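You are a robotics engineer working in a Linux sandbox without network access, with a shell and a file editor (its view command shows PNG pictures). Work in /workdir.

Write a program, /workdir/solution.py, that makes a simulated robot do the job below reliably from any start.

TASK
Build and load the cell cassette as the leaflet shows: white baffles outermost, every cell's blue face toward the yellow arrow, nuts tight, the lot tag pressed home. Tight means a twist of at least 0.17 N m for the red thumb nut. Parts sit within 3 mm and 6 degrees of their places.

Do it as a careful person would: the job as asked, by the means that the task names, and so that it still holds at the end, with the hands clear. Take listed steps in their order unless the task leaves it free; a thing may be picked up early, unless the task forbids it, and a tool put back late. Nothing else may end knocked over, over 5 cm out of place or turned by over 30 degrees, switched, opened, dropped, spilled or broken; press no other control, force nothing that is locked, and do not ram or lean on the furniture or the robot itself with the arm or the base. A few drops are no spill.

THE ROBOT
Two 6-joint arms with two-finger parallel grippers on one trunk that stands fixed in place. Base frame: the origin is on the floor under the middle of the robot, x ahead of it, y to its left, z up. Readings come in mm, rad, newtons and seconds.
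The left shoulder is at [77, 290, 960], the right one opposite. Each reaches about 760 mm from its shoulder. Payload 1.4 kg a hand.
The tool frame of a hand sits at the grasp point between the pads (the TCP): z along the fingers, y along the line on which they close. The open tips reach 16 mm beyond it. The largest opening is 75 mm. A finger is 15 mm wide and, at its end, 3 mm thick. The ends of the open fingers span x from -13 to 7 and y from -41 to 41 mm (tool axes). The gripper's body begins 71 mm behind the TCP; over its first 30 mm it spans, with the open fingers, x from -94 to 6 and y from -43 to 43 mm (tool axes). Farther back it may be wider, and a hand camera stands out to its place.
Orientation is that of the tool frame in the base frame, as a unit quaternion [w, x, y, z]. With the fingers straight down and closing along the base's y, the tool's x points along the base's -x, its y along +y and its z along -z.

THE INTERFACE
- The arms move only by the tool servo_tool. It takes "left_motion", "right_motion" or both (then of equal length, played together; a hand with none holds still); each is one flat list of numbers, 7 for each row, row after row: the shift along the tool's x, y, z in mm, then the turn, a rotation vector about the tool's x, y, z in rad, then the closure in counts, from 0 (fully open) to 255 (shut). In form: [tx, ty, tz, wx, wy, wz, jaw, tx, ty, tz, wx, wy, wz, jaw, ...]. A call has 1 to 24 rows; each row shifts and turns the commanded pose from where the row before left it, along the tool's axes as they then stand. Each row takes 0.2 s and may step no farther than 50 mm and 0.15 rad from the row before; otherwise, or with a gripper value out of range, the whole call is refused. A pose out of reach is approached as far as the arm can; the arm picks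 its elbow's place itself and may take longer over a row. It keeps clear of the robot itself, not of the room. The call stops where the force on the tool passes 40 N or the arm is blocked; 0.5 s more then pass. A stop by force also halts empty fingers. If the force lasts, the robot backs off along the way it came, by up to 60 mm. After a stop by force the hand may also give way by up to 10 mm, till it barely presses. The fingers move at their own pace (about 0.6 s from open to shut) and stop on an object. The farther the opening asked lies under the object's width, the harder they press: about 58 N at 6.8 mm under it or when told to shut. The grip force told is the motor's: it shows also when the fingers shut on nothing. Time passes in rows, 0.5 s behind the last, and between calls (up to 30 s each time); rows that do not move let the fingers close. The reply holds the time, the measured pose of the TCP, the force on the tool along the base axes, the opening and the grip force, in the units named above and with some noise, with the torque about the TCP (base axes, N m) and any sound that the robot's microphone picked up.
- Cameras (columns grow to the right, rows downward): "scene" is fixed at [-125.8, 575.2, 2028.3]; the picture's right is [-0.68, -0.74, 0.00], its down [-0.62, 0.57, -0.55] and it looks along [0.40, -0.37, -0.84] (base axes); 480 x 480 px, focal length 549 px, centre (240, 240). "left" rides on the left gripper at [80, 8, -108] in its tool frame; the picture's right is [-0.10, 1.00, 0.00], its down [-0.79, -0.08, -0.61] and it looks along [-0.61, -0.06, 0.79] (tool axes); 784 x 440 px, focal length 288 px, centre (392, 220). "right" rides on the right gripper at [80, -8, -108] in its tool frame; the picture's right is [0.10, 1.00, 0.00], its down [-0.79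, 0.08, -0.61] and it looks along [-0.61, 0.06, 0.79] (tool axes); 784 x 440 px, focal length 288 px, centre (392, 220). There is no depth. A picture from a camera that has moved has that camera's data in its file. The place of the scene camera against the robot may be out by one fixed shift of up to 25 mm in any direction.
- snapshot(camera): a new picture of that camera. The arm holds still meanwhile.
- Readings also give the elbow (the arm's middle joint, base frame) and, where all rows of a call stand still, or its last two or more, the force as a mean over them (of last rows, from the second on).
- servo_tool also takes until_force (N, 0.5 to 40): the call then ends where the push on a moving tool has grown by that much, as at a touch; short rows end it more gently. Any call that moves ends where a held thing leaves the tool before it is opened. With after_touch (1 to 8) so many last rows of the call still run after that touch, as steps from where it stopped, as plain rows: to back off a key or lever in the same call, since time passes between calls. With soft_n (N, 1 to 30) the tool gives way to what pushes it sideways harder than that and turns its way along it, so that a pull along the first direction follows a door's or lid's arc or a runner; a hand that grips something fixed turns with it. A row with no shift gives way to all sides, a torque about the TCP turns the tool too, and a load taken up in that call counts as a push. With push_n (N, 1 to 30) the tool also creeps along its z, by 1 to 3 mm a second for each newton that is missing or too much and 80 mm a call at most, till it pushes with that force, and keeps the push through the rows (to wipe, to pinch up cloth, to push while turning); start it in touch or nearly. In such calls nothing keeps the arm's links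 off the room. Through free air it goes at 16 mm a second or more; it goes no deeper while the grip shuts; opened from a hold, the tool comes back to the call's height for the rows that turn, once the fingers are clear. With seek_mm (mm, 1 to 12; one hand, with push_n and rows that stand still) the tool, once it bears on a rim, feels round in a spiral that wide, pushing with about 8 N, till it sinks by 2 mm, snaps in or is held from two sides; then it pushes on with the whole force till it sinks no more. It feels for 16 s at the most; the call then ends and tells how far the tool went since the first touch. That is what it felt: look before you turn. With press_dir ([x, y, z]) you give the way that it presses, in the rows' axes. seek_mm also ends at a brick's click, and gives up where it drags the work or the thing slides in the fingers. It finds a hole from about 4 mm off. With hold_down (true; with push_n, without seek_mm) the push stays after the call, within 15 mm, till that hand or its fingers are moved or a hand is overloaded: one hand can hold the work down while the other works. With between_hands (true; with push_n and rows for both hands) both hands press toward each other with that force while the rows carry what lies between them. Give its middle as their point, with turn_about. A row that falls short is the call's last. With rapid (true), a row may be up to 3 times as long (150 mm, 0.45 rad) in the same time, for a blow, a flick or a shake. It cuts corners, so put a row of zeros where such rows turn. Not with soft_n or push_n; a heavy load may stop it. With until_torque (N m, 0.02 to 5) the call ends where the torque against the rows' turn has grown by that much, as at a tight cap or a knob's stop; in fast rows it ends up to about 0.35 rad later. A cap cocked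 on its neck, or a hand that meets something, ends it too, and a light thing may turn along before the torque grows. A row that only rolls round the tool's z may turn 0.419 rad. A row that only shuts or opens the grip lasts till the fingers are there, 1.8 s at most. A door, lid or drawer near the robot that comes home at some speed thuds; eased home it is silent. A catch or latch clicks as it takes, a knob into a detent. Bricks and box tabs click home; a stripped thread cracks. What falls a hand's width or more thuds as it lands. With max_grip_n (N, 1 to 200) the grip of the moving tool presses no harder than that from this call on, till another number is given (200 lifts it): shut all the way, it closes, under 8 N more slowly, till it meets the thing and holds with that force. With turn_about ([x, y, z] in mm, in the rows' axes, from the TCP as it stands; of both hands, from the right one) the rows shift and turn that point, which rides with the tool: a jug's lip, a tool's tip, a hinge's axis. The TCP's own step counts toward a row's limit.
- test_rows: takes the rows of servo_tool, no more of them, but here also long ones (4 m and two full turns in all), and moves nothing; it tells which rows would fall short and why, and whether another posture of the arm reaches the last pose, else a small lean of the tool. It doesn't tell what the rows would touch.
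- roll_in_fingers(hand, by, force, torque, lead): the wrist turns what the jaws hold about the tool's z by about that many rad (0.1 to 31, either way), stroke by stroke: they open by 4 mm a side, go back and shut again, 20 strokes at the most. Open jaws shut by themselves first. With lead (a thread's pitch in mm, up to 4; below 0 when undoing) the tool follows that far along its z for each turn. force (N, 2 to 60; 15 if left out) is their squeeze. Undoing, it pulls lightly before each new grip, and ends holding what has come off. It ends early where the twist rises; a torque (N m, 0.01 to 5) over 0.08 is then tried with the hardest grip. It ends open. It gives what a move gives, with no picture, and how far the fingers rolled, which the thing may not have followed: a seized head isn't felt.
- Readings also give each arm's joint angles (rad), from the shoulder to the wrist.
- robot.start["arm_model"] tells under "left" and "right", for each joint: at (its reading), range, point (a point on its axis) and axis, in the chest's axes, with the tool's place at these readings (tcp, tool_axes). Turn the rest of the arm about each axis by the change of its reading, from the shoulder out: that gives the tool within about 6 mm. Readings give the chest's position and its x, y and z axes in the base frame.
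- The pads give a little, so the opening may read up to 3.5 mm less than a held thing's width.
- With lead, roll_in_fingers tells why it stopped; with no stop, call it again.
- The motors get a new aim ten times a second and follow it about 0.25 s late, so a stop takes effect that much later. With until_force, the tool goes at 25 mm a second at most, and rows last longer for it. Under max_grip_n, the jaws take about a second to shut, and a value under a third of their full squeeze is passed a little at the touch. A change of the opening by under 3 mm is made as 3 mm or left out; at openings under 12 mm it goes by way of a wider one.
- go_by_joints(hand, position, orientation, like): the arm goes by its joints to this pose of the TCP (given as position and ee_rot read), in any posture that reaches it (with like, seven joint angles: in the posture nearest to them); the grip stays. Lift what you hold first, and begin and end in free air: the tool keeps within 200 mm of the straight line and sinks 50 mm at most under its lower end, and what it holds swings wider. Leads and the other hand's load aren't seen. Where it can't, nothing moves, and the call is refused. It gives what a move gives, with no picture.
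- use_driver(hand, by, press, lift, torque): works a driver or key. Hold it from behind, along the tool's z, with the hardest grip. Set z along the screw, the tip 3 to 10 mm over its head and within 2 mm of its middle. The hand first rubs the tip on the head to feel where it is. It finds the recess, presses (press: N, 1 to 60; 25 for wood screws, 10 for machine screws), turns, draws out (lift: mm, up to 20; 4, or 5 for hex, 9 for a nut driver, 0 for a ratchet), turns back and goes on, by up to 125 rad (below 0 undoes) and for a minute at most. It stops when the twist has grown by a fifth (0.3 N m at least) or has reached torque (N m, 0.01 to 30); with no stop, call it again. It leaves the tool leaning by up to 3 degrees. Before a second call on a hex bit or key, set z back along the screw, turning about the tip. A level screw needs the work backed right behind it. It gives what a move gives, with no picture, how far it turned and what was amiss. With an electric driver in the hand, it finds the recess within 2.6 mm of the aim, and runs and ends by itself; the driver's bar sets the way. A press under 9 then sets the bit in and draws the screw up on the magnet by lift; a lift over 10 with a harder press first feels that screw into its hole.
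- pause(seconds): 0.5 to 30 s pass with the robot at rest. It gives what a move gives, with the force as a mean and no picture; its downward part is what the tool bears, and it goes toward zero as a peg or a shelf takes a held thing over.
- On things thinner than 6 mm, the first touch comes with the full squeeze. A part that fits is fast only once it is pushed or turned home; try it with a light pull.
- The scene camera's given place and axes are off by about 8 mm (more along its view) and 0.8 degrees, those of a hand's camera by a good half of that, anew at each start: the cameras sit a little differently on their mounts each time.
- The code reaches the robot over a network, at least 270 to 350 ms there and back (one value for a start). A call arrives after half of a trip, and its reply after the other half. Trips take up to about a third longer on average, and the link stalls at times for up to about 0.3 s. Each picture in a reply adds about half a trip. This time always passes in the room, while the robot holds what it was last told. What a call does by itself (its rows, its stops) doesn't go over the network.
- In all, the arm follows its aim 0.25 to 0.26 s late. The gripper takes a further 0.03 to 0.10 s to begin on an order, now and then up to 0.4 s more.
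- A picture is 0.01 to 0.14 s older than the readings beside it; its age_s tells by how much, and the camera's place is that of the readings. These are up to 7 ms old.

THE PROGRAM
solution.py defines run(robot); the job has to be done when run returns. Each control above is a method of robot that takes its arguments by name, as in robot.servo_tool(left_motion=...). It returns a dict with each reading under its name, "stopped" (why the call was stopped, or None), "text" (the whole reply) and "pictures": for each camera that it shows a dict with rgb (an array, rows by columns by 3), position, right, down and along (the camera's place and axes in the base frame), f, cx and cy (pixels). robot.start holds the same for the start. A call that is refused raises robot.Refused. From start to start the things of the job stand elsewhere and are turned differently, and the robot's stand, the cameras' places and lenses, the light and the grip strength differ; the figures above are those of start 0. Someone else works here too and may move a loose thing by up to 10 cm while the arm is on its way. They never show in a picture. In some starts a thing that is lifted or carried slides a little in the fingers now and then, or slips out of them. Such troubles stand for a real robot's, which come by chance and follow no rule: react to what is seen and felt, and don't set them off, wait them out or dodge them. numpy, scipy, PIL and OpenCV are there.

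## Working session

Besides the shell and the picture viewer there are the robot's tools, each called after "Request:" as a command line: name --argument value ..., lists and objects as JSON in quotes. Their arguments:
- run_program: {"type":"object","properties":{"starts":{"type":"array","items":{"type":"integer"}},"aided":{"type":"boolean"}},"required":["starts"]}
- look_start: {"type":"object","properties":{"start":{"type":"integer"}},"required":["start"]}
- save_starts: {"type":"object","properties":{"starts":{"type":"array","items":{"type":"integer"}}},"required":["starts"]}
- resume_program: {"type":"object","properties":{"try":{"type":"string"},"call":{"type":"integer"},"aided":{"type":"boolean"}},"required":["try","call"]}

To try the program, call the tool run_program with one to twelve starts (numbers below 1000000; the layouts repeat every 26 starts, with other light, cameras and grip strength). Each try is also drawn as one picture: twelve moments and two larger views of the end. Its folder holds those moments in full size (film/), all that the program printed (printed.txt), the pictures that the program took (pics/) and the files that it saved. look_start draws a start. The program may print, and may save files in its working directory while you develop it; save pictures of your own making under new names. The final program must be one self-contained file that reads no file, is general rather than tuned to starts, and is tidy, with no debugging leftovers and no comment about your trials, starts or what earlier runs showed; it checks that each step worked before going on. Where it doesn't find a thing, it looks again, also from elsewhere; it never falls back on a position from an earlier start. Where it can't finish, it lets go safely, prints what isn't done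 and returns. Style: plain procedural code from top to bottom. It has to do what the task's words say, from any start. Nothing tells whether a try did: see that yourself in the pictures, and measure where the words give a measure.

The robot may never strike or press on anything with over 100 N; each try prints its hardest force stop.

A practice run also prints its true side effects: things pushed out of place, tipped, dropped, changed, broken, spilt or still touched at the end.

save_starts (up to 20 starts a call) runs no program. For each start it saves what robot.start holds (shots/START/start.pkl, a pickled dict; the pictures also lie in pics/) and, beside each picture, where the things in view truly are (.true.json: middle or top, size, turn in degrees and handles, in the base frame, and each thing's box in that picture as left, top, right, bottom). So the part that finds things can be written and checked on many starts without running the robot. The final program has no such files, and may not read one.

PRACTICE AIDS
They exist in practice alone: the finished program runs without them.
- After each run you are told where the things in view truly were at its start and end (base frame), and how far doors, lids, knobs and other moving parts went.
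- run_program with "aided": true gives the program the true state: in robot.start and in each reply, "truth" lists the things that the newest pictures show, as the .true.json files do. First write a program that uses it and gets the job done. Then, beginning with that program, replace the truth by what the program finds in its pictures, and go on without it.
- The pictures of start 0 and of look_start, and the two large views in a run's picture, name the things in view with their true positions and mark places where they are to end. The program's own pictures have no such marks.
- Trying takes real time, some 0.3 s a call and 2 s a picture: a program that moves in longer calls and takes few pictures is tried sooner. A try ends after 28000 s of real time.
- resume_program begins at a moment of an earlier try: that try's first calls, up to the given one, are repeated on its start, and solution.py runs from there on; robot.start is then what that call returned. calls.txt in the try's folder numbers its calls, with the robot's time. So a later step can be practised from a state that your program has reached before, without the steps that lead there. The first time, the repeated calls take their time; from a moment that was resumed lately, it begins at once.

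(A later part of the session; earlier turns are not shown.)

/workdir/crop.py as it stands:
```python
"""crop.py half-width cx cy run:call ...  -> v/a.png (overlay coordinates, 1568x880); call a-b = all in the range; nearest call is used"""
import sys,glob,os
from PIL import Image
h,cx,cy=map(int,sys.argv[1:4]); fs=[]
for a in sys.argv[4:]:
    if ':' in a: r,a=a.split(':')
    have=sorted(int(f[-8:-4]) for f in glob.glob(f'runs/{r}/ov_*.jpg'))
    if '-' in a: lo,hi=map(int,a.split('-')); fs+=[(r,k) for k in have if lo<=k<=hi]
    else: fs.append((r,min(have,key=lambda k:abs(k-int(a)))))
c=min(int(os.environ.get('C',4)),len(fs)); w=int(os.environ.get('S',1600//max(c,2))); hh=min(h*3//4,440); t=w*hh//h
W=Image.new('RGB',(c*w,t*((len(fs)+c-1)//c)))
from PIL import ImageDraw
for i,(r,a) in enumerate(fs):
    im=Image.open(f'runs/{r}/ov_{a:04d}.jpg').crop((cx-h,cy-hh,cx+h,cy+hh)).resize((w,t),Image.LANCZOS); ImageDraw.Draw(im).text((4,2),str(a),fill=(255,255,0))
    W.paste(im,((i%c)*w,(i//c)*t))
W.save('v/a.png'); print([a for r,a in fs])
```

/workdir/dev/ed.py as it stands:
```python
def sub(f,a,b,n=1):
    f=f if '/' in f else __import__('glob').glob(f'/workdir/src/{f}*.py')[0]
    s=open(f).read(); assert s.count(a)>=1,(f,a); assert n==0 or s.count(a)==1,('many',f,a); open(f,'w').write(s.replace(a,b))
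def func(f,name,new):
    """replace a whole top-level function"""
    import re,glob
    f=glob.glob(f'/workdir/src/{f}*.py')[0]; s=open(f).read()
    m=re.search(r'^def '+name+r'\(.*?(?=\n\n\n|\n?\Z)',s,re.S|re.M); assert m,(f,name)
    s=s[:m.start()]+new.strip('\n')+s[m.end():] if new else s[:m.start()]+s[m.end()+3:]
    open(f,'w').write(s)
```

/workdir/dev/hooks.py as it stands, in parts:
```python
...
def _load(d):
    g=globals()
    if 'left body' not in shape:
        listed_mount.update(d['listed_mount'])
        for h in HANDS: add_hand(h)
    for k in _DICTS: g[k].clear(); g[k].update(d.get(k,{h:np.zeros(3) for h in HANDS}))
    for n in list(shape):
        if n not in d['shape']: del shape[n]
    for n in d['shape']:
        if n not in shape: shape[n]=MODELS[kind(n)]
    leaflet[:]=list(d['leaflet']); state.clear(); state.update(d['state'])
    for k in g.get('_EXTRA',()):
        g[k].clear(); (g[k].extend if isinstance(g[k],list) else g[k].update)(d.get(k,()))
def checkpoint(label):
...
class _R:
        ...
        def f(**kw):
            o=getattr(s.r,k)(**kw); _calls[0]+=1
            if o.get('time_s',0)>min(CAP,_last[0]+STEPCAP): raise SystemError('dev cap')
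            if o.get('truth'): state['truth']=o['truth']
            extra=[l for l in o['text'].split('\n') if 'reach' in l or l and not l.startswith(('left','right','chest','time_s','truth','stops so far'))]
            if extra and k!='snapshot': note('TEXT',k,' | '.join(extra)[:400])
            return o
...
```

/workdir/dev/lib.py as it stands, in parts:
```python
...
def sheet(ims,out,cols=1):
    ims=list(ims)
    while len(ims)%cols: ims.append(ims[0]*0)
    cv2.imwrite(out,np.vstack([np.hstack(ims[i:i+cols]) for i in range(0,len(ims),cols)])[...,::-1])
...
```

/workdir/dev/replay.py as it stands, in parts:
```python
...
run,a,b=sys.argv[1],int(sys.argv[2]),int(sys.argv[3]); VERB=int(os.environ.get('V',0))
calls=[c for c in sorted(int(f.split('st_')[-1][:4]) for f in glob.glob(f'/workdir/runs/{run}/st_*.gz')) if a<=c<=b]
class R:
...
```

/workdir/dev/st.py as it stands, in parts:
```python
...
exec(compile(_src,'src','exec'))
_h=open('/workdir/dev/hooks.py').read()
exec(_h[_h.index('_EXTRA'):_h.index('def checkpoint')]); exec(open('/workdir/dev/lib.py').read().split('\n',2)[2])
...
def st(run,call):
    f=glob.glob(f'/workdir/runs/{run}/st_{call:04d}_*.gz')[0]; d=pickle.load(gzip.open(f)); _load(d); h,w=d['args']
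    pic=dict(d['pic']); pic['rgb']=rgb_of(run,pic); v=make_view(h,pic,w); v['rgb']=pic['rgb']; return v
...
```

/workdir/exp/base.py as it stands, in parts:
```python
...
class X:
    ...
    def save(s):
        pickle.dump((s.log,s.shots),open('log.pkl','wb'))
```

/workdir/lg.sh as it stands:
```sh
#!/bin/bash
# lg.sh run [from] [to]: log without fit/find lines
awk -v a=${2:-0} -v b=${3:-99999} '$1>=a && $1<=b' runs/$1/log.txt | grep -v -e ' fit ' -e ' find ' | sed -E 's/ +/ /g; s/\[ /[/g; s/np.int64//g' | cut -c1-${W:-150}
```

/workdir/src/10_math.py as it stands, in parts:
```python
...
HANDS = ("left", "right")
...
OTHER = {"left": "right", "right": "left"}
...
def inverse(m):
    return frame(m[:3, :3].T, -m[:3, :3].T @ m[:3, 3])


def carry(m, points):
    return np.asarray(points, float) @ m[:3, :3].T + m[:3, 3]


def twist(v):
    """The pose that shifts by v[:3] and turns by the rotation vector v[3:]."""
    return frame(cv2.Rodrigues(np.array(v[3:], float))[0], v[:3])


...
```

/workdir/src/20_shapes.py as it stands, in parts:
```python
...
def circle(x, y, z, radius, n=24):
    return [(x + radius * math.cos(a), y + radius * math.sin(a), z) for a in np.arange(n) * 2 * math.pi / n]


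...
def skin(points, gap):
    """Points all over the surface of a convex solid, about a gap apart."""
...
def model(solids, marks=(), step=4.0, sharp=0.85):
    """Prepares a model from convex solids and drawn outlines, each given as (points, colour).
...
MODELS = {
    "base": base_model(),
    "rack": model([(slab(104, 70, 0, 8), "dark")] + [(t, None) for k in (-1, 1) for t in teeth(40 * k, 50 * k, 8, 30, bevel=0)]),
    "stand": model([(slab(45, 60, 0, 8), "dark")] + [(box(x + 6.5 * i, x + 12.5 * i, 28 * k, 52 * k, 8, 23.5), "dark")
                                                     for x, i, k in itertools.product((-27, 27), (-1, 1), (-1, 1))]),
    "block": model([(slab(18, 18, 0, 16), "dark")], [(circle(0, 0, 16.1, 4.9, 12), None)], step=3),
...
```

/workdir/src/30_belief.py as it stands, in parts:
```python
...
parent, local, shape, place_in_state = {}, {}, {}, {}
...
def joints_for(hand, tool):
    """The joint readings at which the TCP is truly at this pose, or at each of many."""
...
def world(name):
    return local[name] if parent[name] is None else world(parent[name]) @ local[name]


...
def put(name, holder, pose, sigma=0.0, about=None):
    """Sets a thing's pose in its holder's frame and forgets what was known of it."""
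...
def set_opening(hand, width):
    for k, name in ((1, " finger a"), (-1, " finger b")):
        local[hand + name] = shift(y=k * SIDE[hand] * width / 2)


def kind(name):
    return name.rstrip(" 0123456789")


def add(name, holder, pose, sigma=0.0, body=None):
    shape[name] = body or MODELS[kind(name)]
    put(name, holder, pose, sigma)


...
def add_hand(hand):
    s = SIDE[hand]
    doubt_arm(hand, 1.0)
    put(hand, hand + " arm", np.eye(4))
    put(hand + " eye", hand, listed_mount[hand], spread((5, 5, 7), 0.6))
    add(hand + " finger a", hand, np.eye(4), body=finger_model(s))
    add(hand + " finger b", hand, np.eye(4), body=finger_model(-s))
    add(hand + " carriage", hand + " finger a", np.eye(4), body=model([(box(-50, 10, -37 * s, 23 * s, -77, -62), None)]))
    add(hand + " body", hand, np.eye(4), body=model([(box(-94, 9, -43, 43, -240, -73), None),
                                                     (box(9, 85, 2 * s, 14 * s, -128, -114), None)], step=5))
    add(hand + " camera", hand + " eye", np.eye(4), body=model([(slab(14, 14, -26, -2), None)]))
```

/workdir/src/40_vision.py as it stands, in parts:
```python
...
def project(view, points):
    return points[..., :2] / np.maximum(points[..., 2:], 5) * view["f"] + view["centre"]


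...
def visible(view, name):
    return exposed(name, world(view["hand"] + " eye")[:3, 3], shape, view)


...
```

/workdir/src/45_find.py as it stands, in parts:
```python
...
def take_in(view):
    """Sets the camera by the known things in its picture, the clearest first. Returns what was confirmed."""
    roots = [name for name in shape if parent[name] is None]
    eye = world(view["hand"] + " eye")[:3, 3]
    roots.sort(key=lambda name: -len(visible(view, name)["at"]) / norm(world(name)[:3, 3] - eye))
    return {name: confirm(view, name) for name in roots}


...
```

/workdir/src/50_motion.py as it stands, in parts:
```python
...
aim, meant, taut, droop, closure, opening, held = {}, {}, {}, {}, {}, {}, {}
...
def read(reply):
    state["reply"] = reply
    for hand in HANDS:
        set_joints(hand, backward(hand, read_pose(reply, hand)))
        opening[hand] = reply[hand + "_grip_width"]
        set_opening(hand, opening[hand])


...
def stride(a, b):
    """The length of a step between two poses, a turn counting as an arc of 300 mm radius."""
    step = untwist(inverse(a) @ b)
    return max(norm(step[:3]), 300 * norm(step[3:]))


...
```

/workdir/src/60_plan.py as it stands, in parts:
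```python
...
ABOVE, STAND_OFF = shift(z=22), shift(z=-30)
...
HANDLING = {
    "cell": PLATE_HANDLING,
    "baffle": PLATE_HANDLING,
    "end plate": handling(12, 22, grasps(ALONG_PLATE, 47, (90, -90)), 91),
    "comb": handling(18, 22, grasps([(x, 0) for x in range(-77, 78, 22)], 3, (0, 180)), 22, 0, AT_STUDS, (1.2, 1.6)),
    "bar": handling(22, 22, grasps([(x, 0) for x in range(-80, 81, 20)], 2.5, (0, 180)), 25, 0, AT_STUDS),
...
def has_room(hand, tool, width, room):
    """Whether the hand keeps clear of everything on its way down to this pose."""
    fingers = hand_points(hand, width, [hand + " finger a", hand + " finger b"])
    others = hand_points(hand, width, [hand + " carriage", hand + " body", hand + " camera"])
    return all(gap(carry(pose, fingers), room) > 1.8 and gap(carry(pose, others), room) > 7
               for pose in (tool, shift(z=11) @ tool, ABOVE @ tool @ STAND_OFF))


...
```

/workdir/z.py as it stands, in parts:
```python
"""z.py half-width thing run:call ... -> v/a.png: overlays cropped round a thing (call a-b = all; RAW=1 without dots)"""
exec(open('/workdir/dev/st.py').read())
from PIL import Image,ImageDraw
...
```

```bash
cd /workdir && W=120 ./lg.sh 027_start1 476 520 | grep -e arrive -e TEXT | awk '{$2="";print}' | head -8;  W=140 ./lg.sh 027_start3 300 480 | grep -v -e arrive -e "side view" -e CHECKP -e TRUE | awk '{$2="";print}' | awk '/course|STOPO|grasp|TROUB|DRAG|SOUGHT|TEXT/' | cut -c1-110 | awk 'NR<14 || NR>44' | head -40; C=3 python crop.py 500 784 400 027_start1:483 488 027_start3:345
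```

```text
481  arrive right [-2.25 -1.6 2.3 -6.69 -4.3 -3.77]
482  arrive right [-1.61 0.44 0.61 -0.87 -7.04 -1.16]
493  arrive right [-0.89 1.87 -0.79 -0.75 2.64 4.61]
494  arrive right [-1.24 1.83 -0.57 -2.44 -1. 2.74]
505  arrive right [1.1 -0.38 0.37 -1.64 -0.2 -0.82]
516  arrive right [-0.96 0.99 -0.08 -8.95 0.9 -1.02]
320  course base -0.47 [413.9 44.25] -109.11 ([], 'end plate 2', 'right') False
320  course base -0.46 [414.99 40.46] -110.68 ([], 'end plate 2', 'right') False
320  course base -0.39 [407.27 57.7 ] -107.42 ([], 'end plate 1', 'left') False
320  course base -0.06 [415.38 58.5 ] -106.99 ([], 'end plate 1', 'left') False
320  course base 0.03 [432.12 35.71] -110.59 ([], 'end plate 2', 'right') False
320  course base 0.03 [420.17 42.15] -104.98 ([], 'end plate 1', 'left') False
320  course base 0.08 [416.32 44.9 ] -103.02 ([], 'end plate 1', 'left') False
320  course base 0.34 [427.8 44.01] -112.09 ([], 'end plate 2', 'right') False
320  course rack -3.4 [471.5 -210.76] -8.65 (['nut 1', 'nut 2'], 'rack', 'left') True
320  STOPOVER nut 1 right [317.5 -104.62]
327  at grasp nut 1 [-0.28 0.92 -6.54 -0.04 0.14 0.1 ]
328  at grasp nut 1 [-0.18 0.95 -6.44 -0.04 0.14 0.1 ]
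329  at grasp nut 1 [-0.29 0.92 -6.34 0.03 0.23 0.1 ]
356  course base -0.09 [416.67 51.79] -108.91 ([], 'end plate 2', 'right') False
356  course base 0.03 [415.21 35.81] -103.72 ([], 'end plate 1', 'left') False
356  course base 0.23 [413.83 27.8 ] -101.55 ([], 'end plate 1', 'left') False
356  course base 0.24 [424.85 45.96] -104.46 ([], 'end plate 1', 'left') False
356  course base 0.34 [388.66 27.14] -95.96 ([], 'end plate 1', 'left') False
356  course base 0.37 [414.17 66.35] -110.7 ([], 'end plate 1', 'left') False
356  course rack -3.53 [470.91 -208.26] -5.88 (['nut 1', 'nut 2'], 'rack', 'right') True
356  STOPOVER nut 1 right [318.77 -100.76]
363  at grasp nut 1 [-2.56 0.05 -6.31 0.37 -0.26 0.1 ]
364  at grasp nut 1 [-2.44 0.08 -6.16 0.28 -0.2 0.1 ]
365  at grasp nut 1 [-2.33 0.01 -6.12 0.25 -0.04 0.1 ]
367  TROUBLE no grip on nut 1
368  course base -0.52 [410.44 34.81] -108.59 ([], 'end plate 2', 'right') False
368  course base -0.42 [410.81 48.01] -109.23 ([], 'end plate 2', 'right') False
368  course base -0.34 [408.35 40.01] -105.59 ([], 'end plate 1', 'left') False
368  course base -0.22 [410.26 43.27] -104.93 ([], 'end plate 1', 'left') False
368  course base -0.14 [421.76 41.1 ] -109.0 ([], 'end plate 2', 'right') False
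368  course base -0.04 [416.46 41.29] -104.47 ([], 'end plate 1', 'left') False
368  course base 0.2 [414.28 53.71] -102.67 ([], 'end plate 1', 'left') False
368  course base 0.38 [415.96 55.16] -111.11 ([], 'end plate 2', 'right') False
368  course rack -3.48 [466.23 -203.36] -8.86 (['nut 1', 'nut 2'], 'rack', 'right') True
368  STOPOVER nut 1 right [312.2 -117.06]
375  at grasp nut 1 [-7.75 1.98 -14.24 -0.48 -1.98 0.13]
376  at grasp nut 1 [-8.06 2.18 -13.53 -0.48 -1.98 0.02]
377  at grasp nut 1 [-8.36 2.27 -13.17 -0.59 -2.1 0.13]
379  TROUBLE no grip on nut 1
380  course base -0.43 [414.1 44.9] -110.03 ([], 'end plate 2', 'right') False
[483, 491, 347]
```

View /workdir/v/a.png

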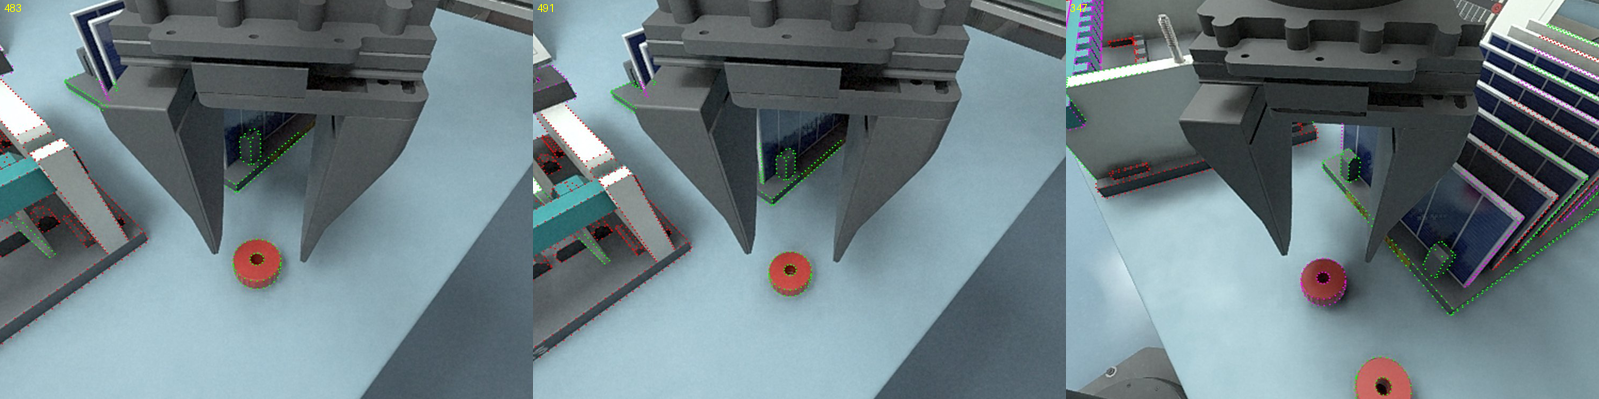

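```bash
cd /workdir && cat > /tmp/t4.py <<'E'
exec(open('/workdir/dev/st.py').read())
import re
for run in ('027_start1','027_start3'):
    L=[l for l in open(f'runs/{run}/log.txt') if 'at grasp nut' in l]
    last={}
    for l in L:
        c=int(l.split()[0]); fs=[int(f.split('_')[-2]) for f in sorted(glob.glob(f'runs/{run}/st_*.gz'))]; k=max(f for f in fs if f<c); last[k]=l
    for k,l in last.items():
        v=st(run,k); h=v['hand']; off=np.array(l[l.index('[')+1:l.index(']')].split(),float); off[3:]/=57
        nut=l.split('grasp ')[1][:5]; tools=world(nut)@HANDLING['nut']['grasps']; tool=min(tools,key=lambda t:stride(ABOVE@t,world(h)))
        T=tool@twist(off); out=[]
        for n in shape:
            if n.split()[0] in HANDS or n==nut: continue
            pts=carry(inverse(T)@world(n),skin(np.concatenate(shape[n]['solids']),3) if kind(n) in('cell','baffle') else shape[n]['skin'])
            for part in (' finger a',' finger b',' carriage',' body',' camera'):
                set_opening(h,39); P=inverse(world(h))@world(h+part); B=shape[h+part]['boxes']; q=carry(inverse(P),pts)
                d=np.min([ (q@pl[:,:3].T+pl[:,3]).max(1) for pl in shape[h+part]['planes']],0); i=d.argmin(); out.append((d[i].round(1).item(),n,part,pts[i].round().tolist()))
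        print(run,k,off[:3],sorted(out)[:2],'q',joints_for(h,T))
E
python /tmp/t4.py
```

```text
027_start1 483 [-3.03  4.82 -4.89] [(16.9, 'cell 6', ' finger b', [-68.0, 25.0, -47.0]), (17.8, 'cell 6', ' carriage', [-68.0, 25.0, -47.0])] q [0.22 0.42 2.28 0.38 1.58 1.11]
027_start1 495 [-3.2   6.03 -4.87] [(16.8, 'cell 6', ' finger b', [-68.0, 24.0, -47.0]), (17.7, 'cell 6', ' carriage', [-68.0, 24.0, -47.0])] q [0.22 0.42 2.28 0.38 1.57 1.11]
027_start1 506 [-3.17  6.41 -4.76] [(16.8, 'cell 6', ' finger b', [-68.0, 24.0, -48.0]), (17.8, 'cell 6', ' carriage', [-68.0, 24.0, -48.0])] q [0.22 0.43 2.27 0.39 1.57 1.11]
027_start1 517 [ 0.61  0.84 -1.6 ] [(16.3, 'end plate 1', ' finger b', [-42.0, 58.0, -56.0]), (16.6, 'end plate 1', ' body', [-42.0, 58.0, -56.0])] q [0.28 0.48 2.2  0.43 1.57 0.64]
027_start3 326 [-0.29  0.92 -6.34] [(27.4, 'cell 1', ' body', [-11.0, 70.0, -48.0]), (29.5, 'cell 1', ' finger b', [-11.0, 70.0, -48.0])] q [-0.03  0.59  2.04  0.56  1.59  1.36]
027_start3 338 [-0.45 -0.29 -6.04] [(25.5, 'cell 1', ' body', [-29.0, 67.0, -47.0]), (25.8, 'nut 2', ' finger b', [34.0, 37.0, 10.0])] q [-0.02  0.62  2.    0.58  1.6   1.12]
027_start3 350 [ -6.3   -3.78 -17.86] [(12.1, 'cell 1', ' finger a', [-50.0, -42.0, -32.0]), (22.5, 'rack', ' finger a', [-18.0, -42.0, 30.0])] q [ 0.35  0.7   1.78  0.69  1.61 -0.37]
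027_start3 362 [-2.33  0.01 -6.12] [(28.8, 'cell 1', ' body', [-21.0, 72.0, -44.0]), (32.6, 'cell 1', ' finger b', [-21.0, 72.0, -44.0])] q [0.06 0.55 2.1  0.53 1.78 1.46]
027_start3 374 [ -8.36   2.27 -13.17] [(21.0, 'cell 1', ' finger b', [-66.0, 6.0, -37.0]), (23.5, 'nut 2', ' finger b', [-4.0, 45.0, 18.0])] q [0.11 0.66 1.88 0.63 1.6  0.2 ]
027_start3 386 [ -0.09   1.52 -20.69] [(16.1, 'cell 1', ' finger b', [-55.0, 45.0, -30.0]), (28.2, 'rack', ' finger b', [-23.0, 47.0, 32.0])] q [0.16 0.63 1.9  0.67 1.6  1.27]
027_start3 398 [-0.07  0.78 -5.63] [(29.4, 'cell 1', ' body', [-13.0, 72.0, -47.0]), (31.8, 'cell 1', ' finger b', [-13.0, 72.0, -47.0])] q [-0.03  0.59  2.06  0.55  1.6   1.36]
027_start3 421 [ -1.37  -0.2  -18.11] [(20.8, 'cell 1', ' finger b', [-63.0, 50.0, -33.0]), (25.7, 'cell 1', ' finger a', [-68.0, 6.0, -33.0])] q [0.22 0.71 1.76 0.73 1.6  0.53]
027_start3 432 [  0.67   0.12 -17.38] [(21.7, 'cell 1', ' finger b', [-65.0, 50.0, -35.0]), (26.1, 'cell 1', ' carriage', [-72.0, -37.0, -36.0])] q [0.23 0.71 1.77 0.73 1.6  0.54]
027_start3 443 [-0.5  -0.66 -5.51] [(24.0, 'cell 1', ' carriage', [32.0, -67.0, -45.0]), (24.9, 'cell 1', ' finger a', [32.0, -67.0, -45.0])] q [ 0.41  0.65  1.93  0.62  1.59 -1.11]
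```

```bash
cd /workdir && ls runs/027_start3/film runs/027_start1/film | tr '\n' ' '; grep "at grasp nut" runs/027_start3/log.txt | awk 'NR%3==0{print $1,$2,$7,$8,$9,$10}' | tr '\n' ';'; python -c "
from PIL import Image; im=Image.open('runs/027_start3/film.png'); print(im.size)"; grep -e "^32[4-9] " -e "^33[01] " runs/027_start3/calls.txt
```

```text
runs/027_start1/film: 00_0s.png 01_46s.png 02_112s.png 03_169s.png 04_242s.png 05_350s.png 06_541s.png 07_747s.png 08_924s.png 09_1081s.png 10_1338s.png 11_1516s.png  runs/027_start3/film: 00_0s.png 01_49s.png 02_94s.png 03_149s.png 04_217s.png 05_276s.png 06_387s.png 07_487s.png 08_683s.png 09_946s.png 10_1052s.png 11_1192s.png 329 768.0 [-0.29 0.92 -6.34 0.03;341 801.5 [-0.45 -0.29 -6.04 -0.14;353 839.7 [ -6.3 -3.78 -17.86;365 876.6 [-2.33 0.01 -6.12 0.25;377 912.2 [ -8.36 2.27 -13.17;389 946.3 [ -0.09 1.52 -20.69;401 979.6 [-0.07 0.78 -5.63 -0.22;424 1023.9 [ -1.37 -0.2 -18.11;435 1054.5 [ 0.67 0.12 -17.38;446 1088.3 [-0.5 -0.66 -5.51 0.03;(1280, 1000)
324 759.4 s servo_tool
325 761.9 s servo_tool
326 762.2 s snapshot
327 765.0 s servo_tool
328 766.5 s servo_tool
329 768.0 s servo_tool
330 769.2 s servo_tool
331 771.5 s servo_tool
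```

```bash
cd /workdir && python -c "
from PIL import Image
a=Image.open('runs/027_start3/film/09_946s.png'); print(a.size); a.thumbnail((1100,1100)); a.save('v/a.png')"
```

```text
(640, 400)
```

View /workdir/v/a.png

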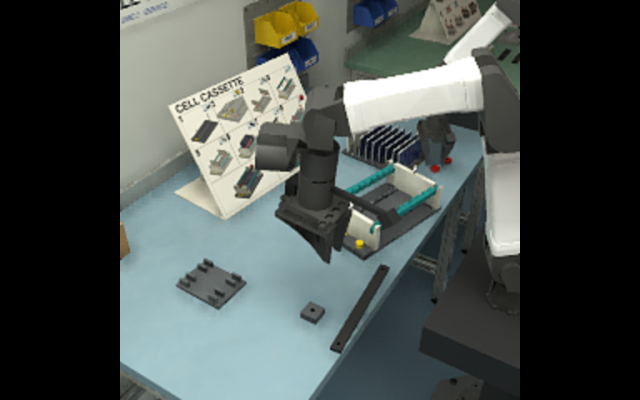

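```bash
cd /workdir && cat > /tmp/t5.py <<'E'
exec(open('/workdir/dev/st.py').read())
ims=[]
for run in ('027_start1','027_start3','027_start18'):
    L=[l for l in open(f'runs/{run}/log.txt') if 'at grasp nut' in l]
    last={}
    for l in L:
        c=int(l.split()[0]); fs=[int(f.split('_')[-2]) for f in sorted(glob.glob(f'runs/{run}/st_*.gz'))]; k=max(f for f in fs if f<c); last[k]=l
    for k,l in last.items():
        if (run,k) in (('027_start1',495),('027_start1',506)): continue
        v=st(run,k); h=v['hand']; off=np.array(l[l.index('[')+1:l.index(']')].split(),float); off[3:]/=57
        nut=l.split('grasp ')[1][:5]; tools=world(nut)@HANDLING['nut']['grasps']; tool=min(tools,key=lambda t:stride(ABOVE@t,world(h)))
        T=tool@twist(off); im=np.full((300,300,3),255,np.uint8); set_opening(h,39)
        def P(p): return np.c_[150+p[:,1],110-p[:,0]].round().astype(np.int32)
        for n in shape:
            if n.split()[0]==OTHER[h]: continue
            M=inverse(world(h) if n.split()[0]==h else T)@world(n)
            for s in shape[n]['solids']:
                p=carry(M,s); top=-p[:,2].min()
                col=(180,180,255) if n.split()[0]==h else (255,0,0) if top>25 else (0,160,0) if top>0 else (170,170,170)
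                cv2.polylines(im,[cv2.convexHull(P(p))],True,col,1)
        cv2.putText(im,f'{run[9:]}:{k} {off[:3].round().astype(int)}',(2,14),0,.5,(0,0,0),1); cv2.rectangle(im,(0,0),(299,299),(0,0,0)); ims.append(im)
sheet(ims[:15],'v/a.png',5)
E
python /tmp/t5.py
```

```text
(no output)
```

View /workdir/v/a.png

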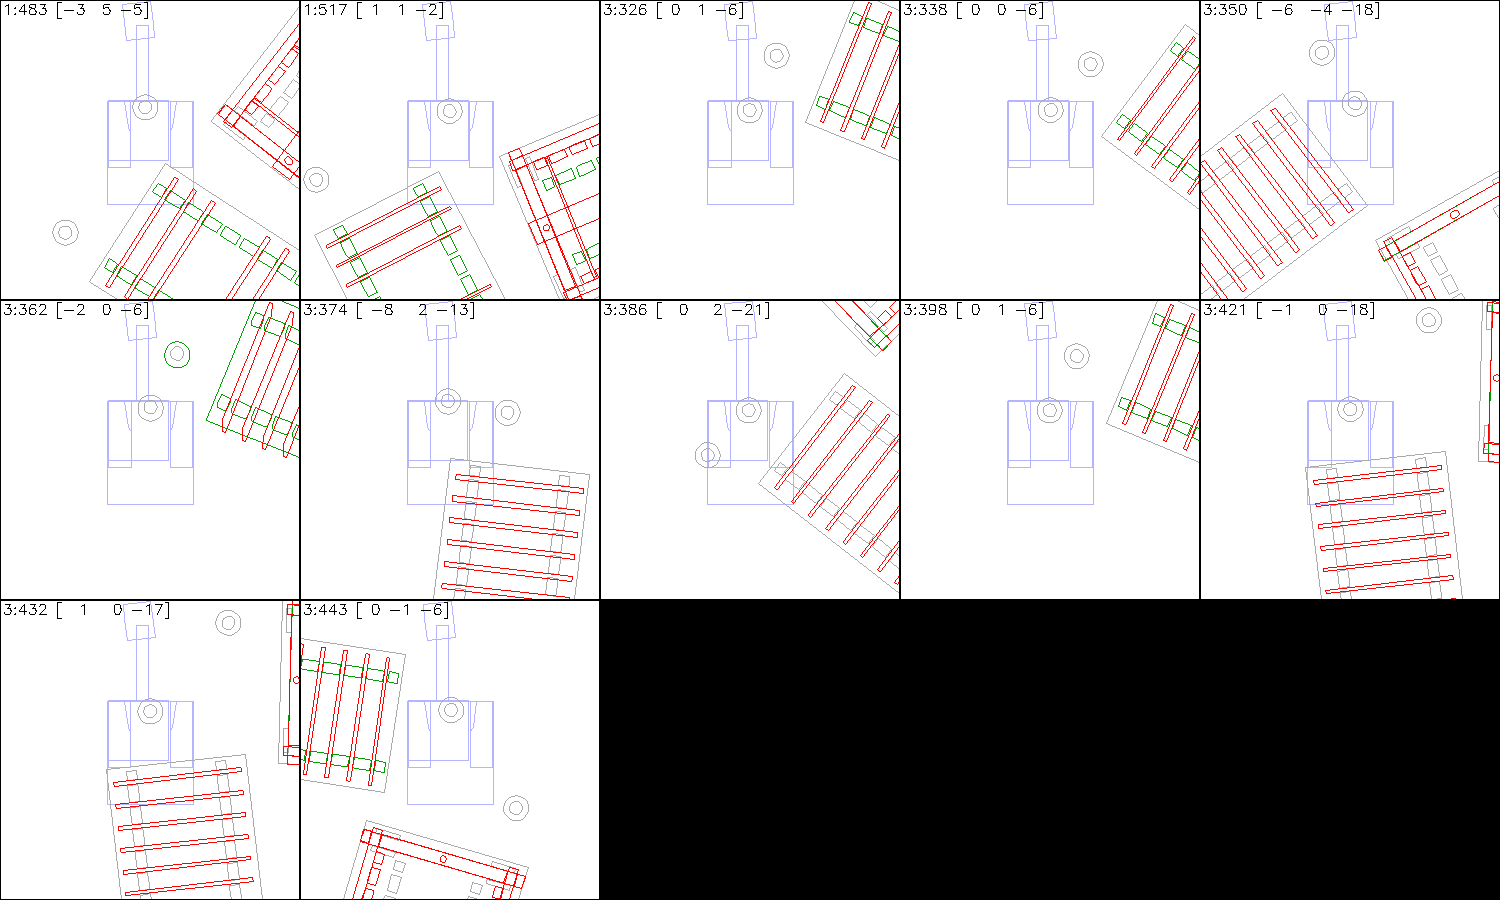

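```bash
cd /workdir && cat > /tmp/t6.py <<'E'
exec(open('/workdir/dev/st.py').read())
from PIL import Image
ims=[]
for run,k in (('027_start1',524),('027_start1',410),('027_start2',60),('027_start7',66)):
    v=st(run,k); take_in(v); o=OTHER[v['hand']]; back=inverse(world(v['hand']+' eye'))
    S=4; im=cv2.resize(v['rgb'],None,fx=S,fy=S,interpolation=cv2.INTER_CUBIC); im=(255*(im/255)**.5).astype(np.uint8)
    for n in (' finger a',' finger b',' carriage',' body'):
        uv=project(v,carry(back@world(o+n),visible(v,o+n)['at']))
        for u,w in uv: cv2.circle(im,(int((u+.5)*S),int((w+.5)*S)),1,(255,0,0),-1)
    c=((project(v,carry(back@world(o),(-30,0,-45)))+.5)*S).astype(int); im=np.pad(im,((400,400),(400,400),(0,0)))
    ims.append(im[c[1]+400-280:c[1]+400+280,c[0]+400-390:c[0]+400+390][::-1,::-1])
sheet(ims,'v/a.png',2)
E
python /tmp/t6.py
```

```text
(no output)
```

View /workdir/v/a.png

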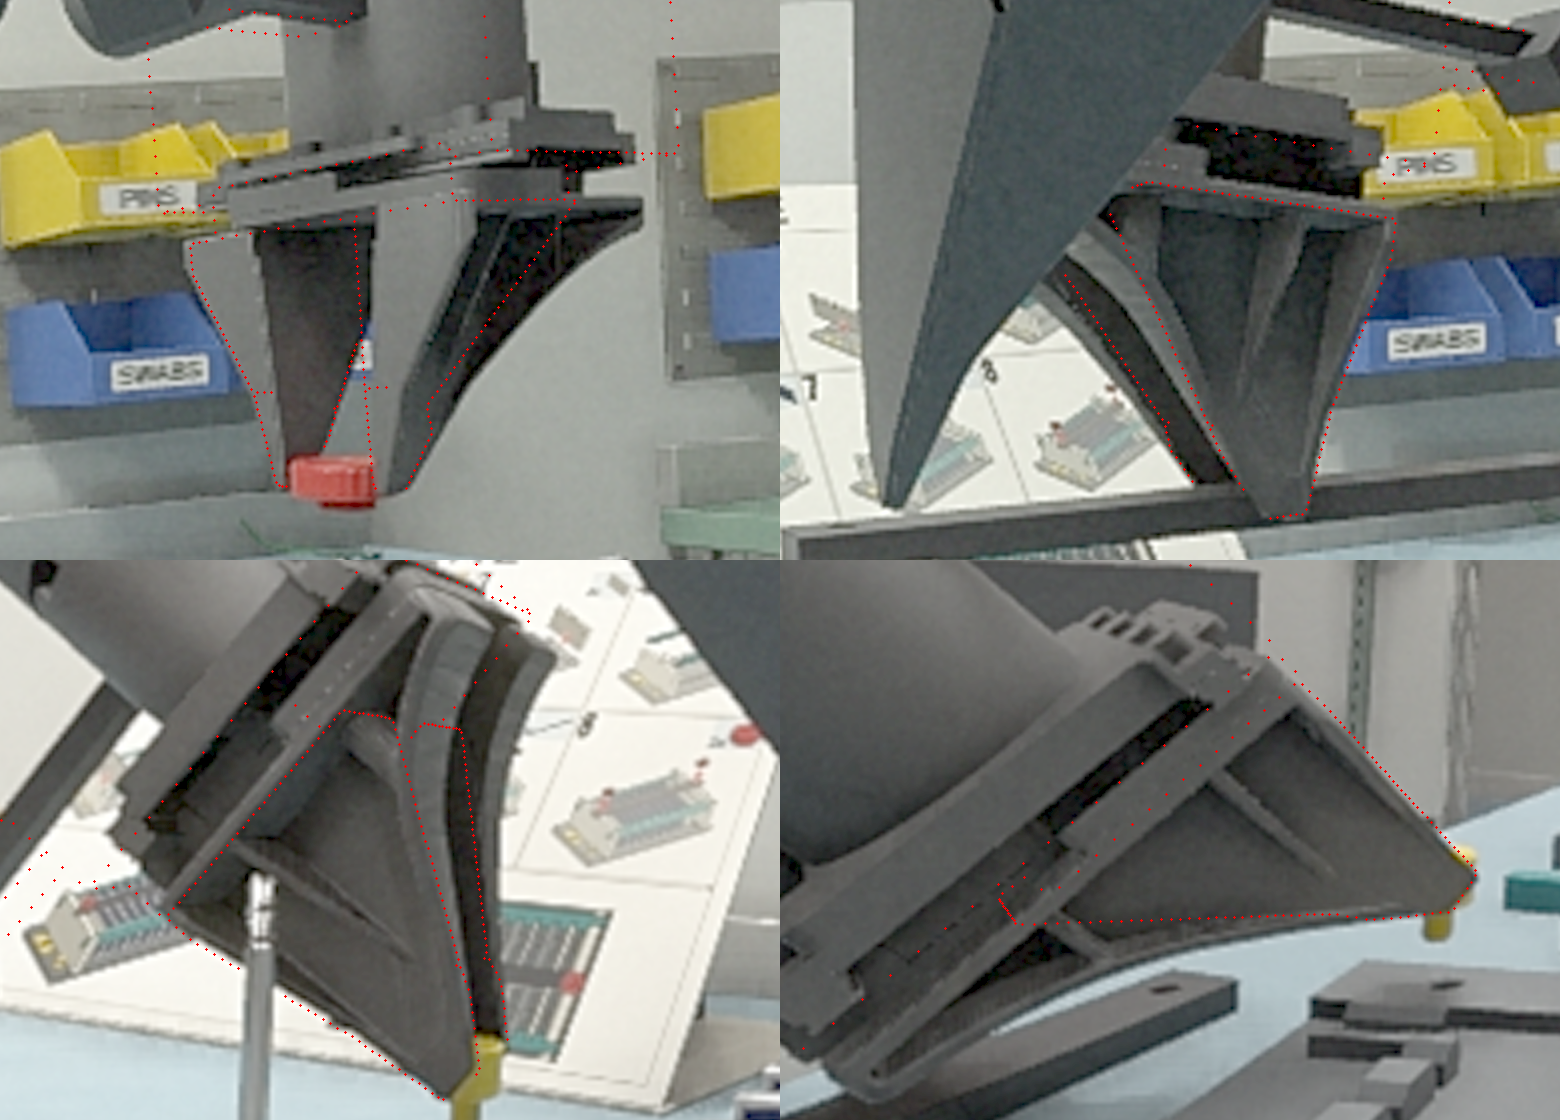

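```bash
cd /workdir && cat > /tmp/t7.py <<'E'
exec(open('/workdir/dev/st.py').read())
for run,k,pts in (('027_start7',66,[(1476,878),(1450,912),(1300,922),(1200,935),(1100,965),(1000,1020),(880,1090),(830,1070),(1290,690)]),('027_start2',60,[(445,1098),(478,1050),(465,900),(465,760),(490,690),(520,640),(430,590),(165,910)]),('027_start1',524,[(410,487),(470,380),(540,290),(590,250),(640,225),(642,200)])):
    v=st(run,k); take_in(v); o=OTHER[v['hand']]; back=inverse(world(v['hand']+' eye')); S=4
    c=((project(v,carry(back@world(o),(-30,0,-45)))+.5)*S).astype(int)
    M=inverse(world(o))@world(v['hand']+' eye'); print(run,M[:3,3].round(),opening[o])
    for x,y in pts:
        x%=780; y%=560; uv=np.array([c[0]+390-x,c[1]+280-y])/S-.5
        ray=M[:3,:3]@np.r_[(uv-v['centre'])/v['f'],1]; s=np.sign(M[1,3])
        print('   ',[ (M[:3,3]+ray*(s*(opening[o]/2+t)-M[1,3])/ray[1])[[0,2]].round().tolist() for t in (0,10,20)])
E
python /tmp/t7.py; C=2 python crop.py 784 784 440 027_start3:326 443
```

```text
027_start7 [ -32.  304. -143.] 15.4
    [[7.0, 14.0], [6.0, 9.0], [4.0, 4.0]]
    [[-3.0, 16.0], [-4.0, 10.0], [-5.0, 5.0]]
    [[-27.0, -12.0], [-27.0, -16.0], [-27.0, -21.0]]
    [[-41.0, -27.0], [-41.0, -31.0], [-41.0, -35.0]]
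    [[-57.0, -37.0], [-56.0, -41.0], [-55.0, -44.0]]
    [[-74.0, -43.0], [-73.0, -46.0], [-71.0, -50.0]]
    [[-94.0, -48.0], [-92.0, -52.0], [-90.0, -55.0]]
    [[-95.0, -58.0], [-93.0, -60.0], [-91.0, -63.0]]
    [[9.0, -55.0], [8.0, -58.0], [7.0, -61.0]]
027_start2 [-142. -301.   73.] 15.8
    [[8.0, 13.0], [3.0, 15.0], [-2.0, 17.0]]
    [[-7.0, 11.0], [-12.0, 13.0], [-16.0, 15.0]]
    [[-34.0, -17.0], [-38.0, -14.0], [-42.0, -11.0]]
    [[-61.0, -41.0], [-64.0, -37.0], [-67.0, -33.0]]
    [[-79.0, -47.0], [-81.0, -43.0], [-84.0, -39.0]]
    [[-94.0, -50.0], [-96.0, -46.0], [-97.0, -42.0]]
    [[-88.0, -76.0], [-90.0, -71.0], [-92.0, -66.0]]
    [[20.0, -74.0], [15.0, -69.0], [9.0, -64.0]]
027_start1 [ 364. -192.  -35.] 23.4
    [[-10.0, 14.0], [11.0, 12.0], [32.0, 9.0]]
    [[-45.0, -13.0], [-23.0, -14.0], [0.0, -16.0]]
    [[-89.0, -38.0], [-64.0, -38.0], [-39.0, -38.0]]
    [[-123.0, -50.0], [-96.0, -49.0], [-69.0, -48.0]]
    [[-158.0, -57.0], [-129.0, -56.0], [-100.0, -54.0]]
    [[-161.0, -65.0], [-132.0, -64.0], [-103.0, -62.0]]
[326, 443]
```

View /workdir/v/a.png

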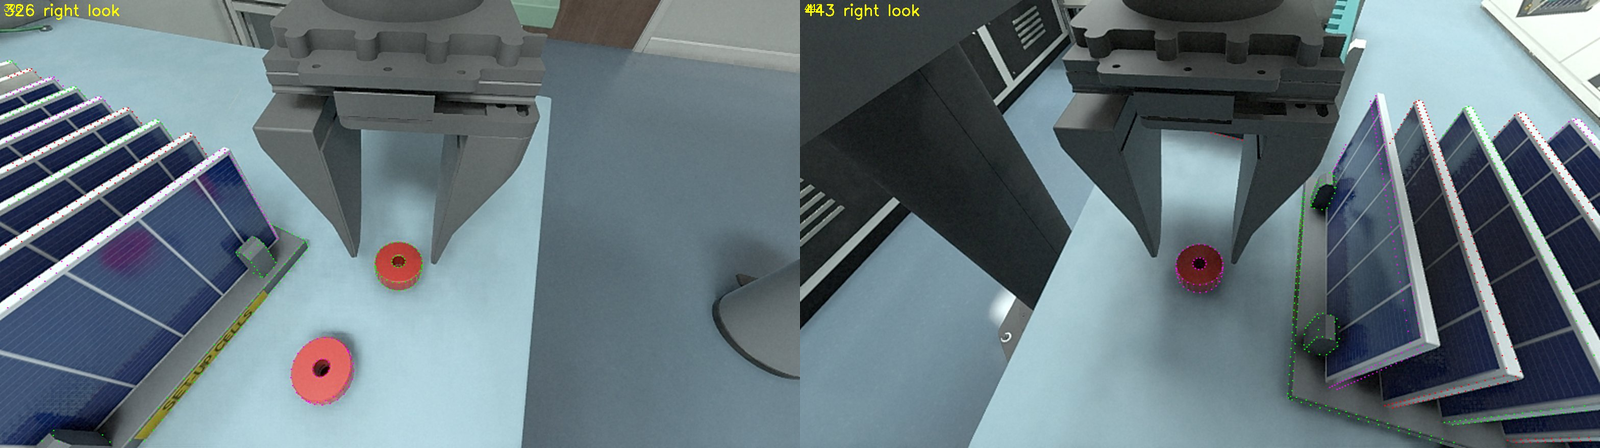

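```bash
cd /workdir && W=140 ./lg.sh 027_start3 395 420 | awk '{$2="";print}' | grep -v course;  W=140 ./lg.sh 027_start3 441 478 | awk '{$2="";print}' | grep -v -e course -e arrive; awk '$1==398||$1==326' runs/027_start3/log.txt | grep fit | awk '{$2="";print}' | tr '\n' ';'
```

```text
396  arrive right [-0.75 1.32 -2.53 -8.95 -7.46 -0.76]
397  arrive right [1.32 0.28 0.71 -1.05 -2.92 2.17]
399  at grasp nut 1 [0.04 0.8 -5.79 -0.06 0.17 -0.15]
400  at grasp nut 1 [-0.06 0.78 -5.69 -0.06 0.17 -0.15]
401  at grasp nut 1 [-0.07 0.78 -5.63 -0.22 0.14 -0.15]
402  shut 24.1
404  in hand [0.6 1.35 4.6 -1.91 0.6 0.01]
406  TRUE nut 1 [186.1 -52.1 18. ] err [-1.1 -2.2 1.1] tilt 3
407  arrive right [0.46 -0.07 2.39 3.41 -1.67 -2.88]
408  arrive right [-1.13 -0.28 -0.89 3.44 -1.8 0.96]
415  STOPOVER nut 2 right [316.34 -168.73]
419  arrive right [0.39 -2.69 -0.62 2.18 2.33 5.49]
420  arrive right [0.05 -0.41 -0.84 1.75 -1.43 3.16]
444  at grasp nut 2 [-1.23 -0.25 -5.4 0.03 -0.16 0.14]
445  at grasp nut 2 [-0.5 -0.65 -5.61 0.03 -0.16 0.14]
446  at grasp nut 2 [-0.5 -0.66 -5.51 0.03 -0.16 0.14]
447  shut 23.2
449  in hand [3.27 1.14 3.84 -1.56 1.07 0.09]
464  SOUGHT rack False
464  TROUBLE rack is not where it was
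465  CHECKPOINT baffle 1 wall 1487 cpu 294
469  SOUGHT rack False
471  SOUGHT rack True
471  CHECKPOINT baffle 1 wall 1507 cpu 301
475  SOUGHT rack False
475  TROUBLE rack is not where it was
476  CHECKPOINT baffle 1 wall 1530 cpu 309
326  fit rack 0 0.92 3153.92;326  fit nut 2 0 0.95 340.98;326  fit nut 1 0 0.95 255.0;398  fit rack 0 0.84 2999.45;398  fit rack 1 0.85 3067.8;398  fit rack 4 0.79 3182.18;398  fit nut 2 0 0.92 341.42;398  fit nut 1 0 0.95 254.91;
```

```bash
cd /workdir && python - <<'E'
exec(open('dev/ed.py').read())
sub('30','''    add(hand + " carriage",''','''    for finger, k in ((" a", s), (" b", -s)):
        heel = [(x, y * k, z) for x, z, thick in ((-16.8, -0.5, 3), (-94, -49, 22), (-94, -62, 22), (-50, -62, 22)) for y in (0, thick)]
        add(hand + " heel" + finger, hand + " finger" + finger, np.eye(4), body=model([(heel, None)], step=2))
    add(hand + " carriage",''')
sub('60','''[hand + " finger a", hand + " finger b"])
    others''','''[hand + part for part in (" finger a", " finger b", " heel a", " heel b")])
    others''')
sub('dev/hooks.py',"""    for k in _DICTS: g[k].clear(); g[k].update(d.get(k,{h:np.zeros(3) for h in HANDS}))
    for n in list(shape):
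        if n not in d['shape']: del shape[n]
""","""    keep={n:(parent[n],local[n]) for n in shape if n not in d['parent'] and kind(n) not in MODELS}
    for k in _DICTS: g[k].clear(); g[k].update(d.get(k,{h:np.zeros(3) for h in HANDS}))
    for n in list(shape):
        if n not in d['shape'] and n not in keep: del shape[n]
""")
sub('dev/hooks.py',"state.update(d['state'])\n","state.update(d['state'])\n    for n in keep: put(n,*keep[n])\n")
E
cat > /tmp/t6.py <<'E'
exec(open('/workdir/dev/st.py').read())
ims=[]
for run,k in (('027_start1',524),('027_start1',410),('027_start2',76),('027_start7',75)):
    v=st(run,k); take_in(v); o=OTHER[v['hand']]; back=inverse(world(v['hand']+' eye'))
    S=2; im=cv2.resize(v['rgb'],None,fx=S,fy=S,interpolation=cv2.INTER_CUBIC); im=(255*(im/255)**.5).astype(np.uint8)
    for n,col in ((' heel a',(255,0,0)),(' heel b',(255,0,0)),(' camera',(0,255,0)),(' body',(0,0,255))):
        uv=project(v,carry(back@world(o+n),shape[o+n]['at']))
        for u,w in uv: cv2.circle(im,(int((u+.5)*S),int((w+.5)*S)),1,col,-1)
    c=((project(v,carry(back@world(o),(-10,0,-90)))+.5)*S).astype(int); im=np.pad(im,((400,400),(400,400),(0,0)))
    ims.append(im[c[1]+400-230:c[1]+400+230,c[0]+400-350:c[0]+400+350][::-1,::-1])
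sheet(ims,'v/a.png',2)
E
python /tmp/t6.py
```

```text
(no output)
```

View /workdir/v/a.png

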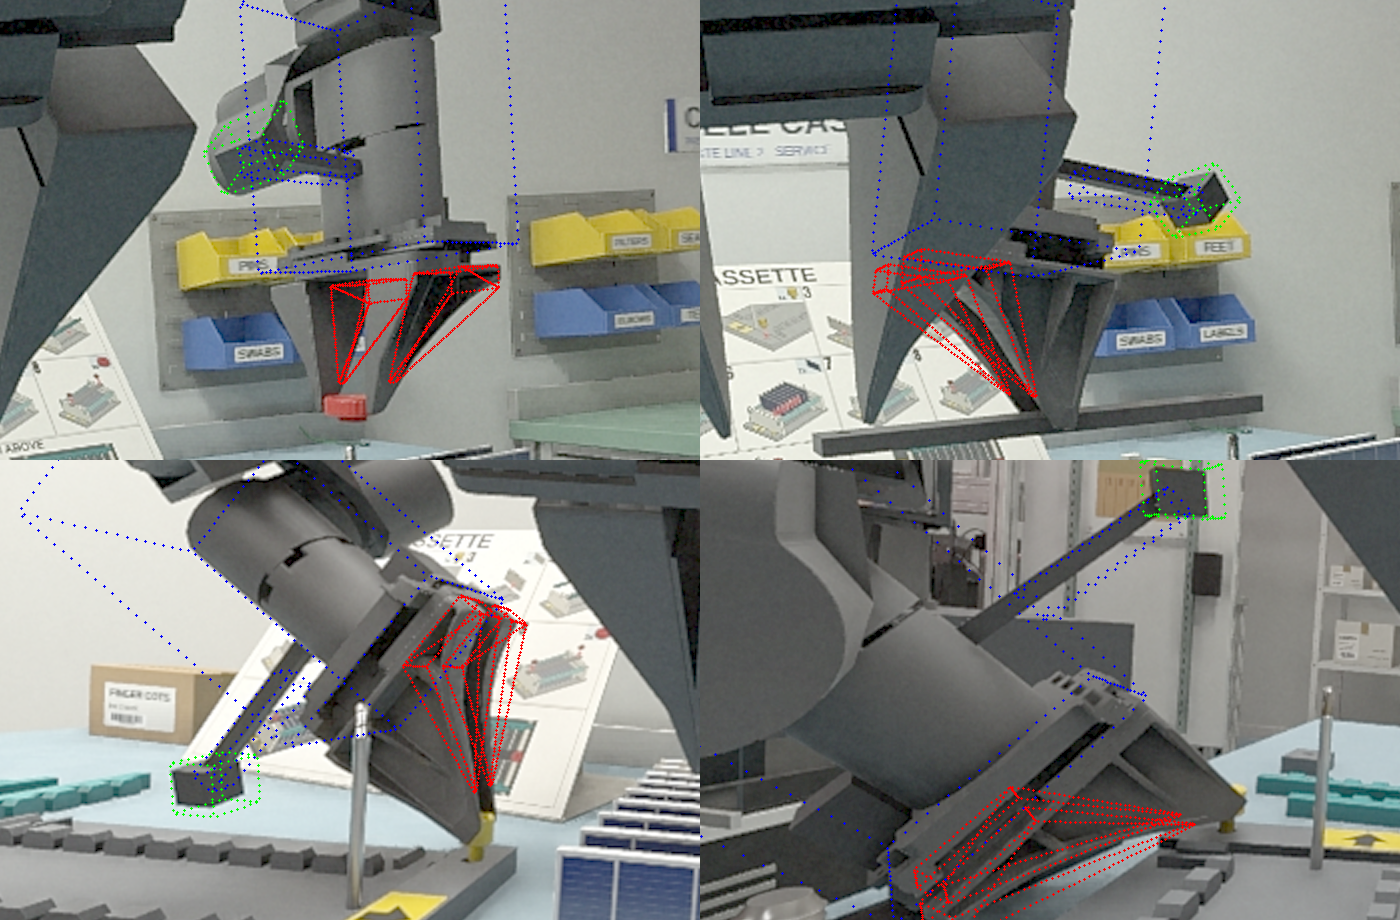

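```bash
cd /workdir && f(){ W=${W:-110} ./lg.sh "$@" | awk '{$2="";print}' | grep -v -e arrive -e CHECKP -e TRUE -e " blue " -e "course.*False" -e "side view"; }; echo 16; f 027_start16 | tail -34; echo 19; f 027_start19 | head -40
```

```text
16
50  course base -14.6 [476.87 38.45] 103.73 (['bar'], 'base', 'right') True
50  TROUBLE no place for bar
53  SOUGHT tag True
53  course base -14.12 [474.97 -1.19] 83.95 (['bar', 'nut 1'], 'base', 'right') True
53  STOPOVER bar left [559.46 171.61]
60  at grasp bar [-0.03 -1.26 0.66 0.07 0.03 -0.12]
61  shut 21.1
63  in hand [0.04 0.04 -1.05 0.01 -0.08 0.19]
64  TEXT servo_tool heard: thud | stopped in row 12 (left hand): the held thing left the tool; the comman
64  TROUBLE stopped in row 12 (left hand): the held thing left the tool; the commanded pose is now the me
66  SOUGHT bar True
66  SOUGHT tag True
66  STOPOVER tag left [371.77 80.53]
72  at grasp tag [-0.03 -0.01 -1.39 0.18 0.05 0. ]
73  shut 22.9
75  in hand [0.22 -0.04 0.28 0.08 -0.03 -0.04]
88  SOUGHT tag True
88  TRANSFER tag right [-141.3 -55.3 16. ] [-0.22 0.57 -0.79]
96  at grasp tag [7.3 1.54 -6.35 -0.34 0.64 -0.05]
97  at grasp tag [7. 1.65 -6.07 -0.04 0.87 -0.03]
98  at grasp tag [7.03 1.37 -5.93 -0.04 0.87 -0.04]
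100  TROUBLE no grip on tag
104  SOUGHT tag True
104  TRANSFER tag right [-141.3 -55.3 16. ] [-0.21 0.58 -0.79]
113  at grasp tag [6.04 1.15 -7.57 -0.08 0.38 -0.27]
114  at grasp tag [6.51 1.44 -7.02 -0.08 0.97 -0.31]
115  at grasp tag [6.33 1.44 -6.77 -0.08 0.8 -0.21]
117  TROUBLE no grip on tag
121  SOUGHT tag True
121  TRANSFER tag right [-141.3 -55.3 16. ] [-0.21 0.58 -0.79]
130  at grasp tag [7.26 1.84 -6.61 -0.15 0.73 0.14]
131  at grasp tag [7.19 2.17 -6.04 -0.03 0.91 0.18]
132  at grasp tag [7.03 2.05 -5.91 -0.09 0.82 0.16]
134  TROUBLE no grip on tag
19
22  SOUGHT tag True
22  TRANSFER tag left [-141.3 -55.3 16. ] [0.55 -0.43 -0.72]
29  at grasp tag [1.19 -0.35 -1.13 0.05 0.15 -0.17]
30  shut 15.4
32  in hand [-1.77 0.03 0.17 -0.03 0.29 0.01]
35  POOR HOLD tag
41  POOR HOLD tag
41  hover tag [2.85 -0.74 14.86]
45  POOR HOLD tag
45  hover tag [2.1 0.98 14.92]
47  POOR HOLD tag
47  hover tag [2.2 0.12 14.65]
49  POOR HOLD tag
53  POOR HOLD tag
53  hover tag [4.89 0.41 15.08]
57  POOR HOLD tag
57  hover tag [1.81 -1.03 16.86]
61  POOR HOLD tag
61  hover tag [2.89 0.12 15.89]
63  POOR HOLD tag
65  TEXT servo_tool stopped in row 4 (left hand): the held thing left the tool; the commanded pose is now
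65  TROUBLE stopped in row 4 (left hand): the held thing left the tool; the commanded pose is now the mea
70  SOUGHT tag False
72  SOUGHT tag False
74  SOUGHT tag False
76  SOUGHT tag False
78  SOUGHT tag False
80  SOUGHT tag False
82  SOUGHT tag False
84  SOUGHT tag True
86  SOUGHT tag False
88  SOUGHT tag False
91  SOUGHT tag False
91  STOPOVER tag left [361.23 408.97]
93  SOUGHT tag False
93  TROUBLE tag is not where it was
96  SOUGHT tag False
98  SOUGHT tag False
100  SOUGHT tag False
102  SOUGHT tag False
```

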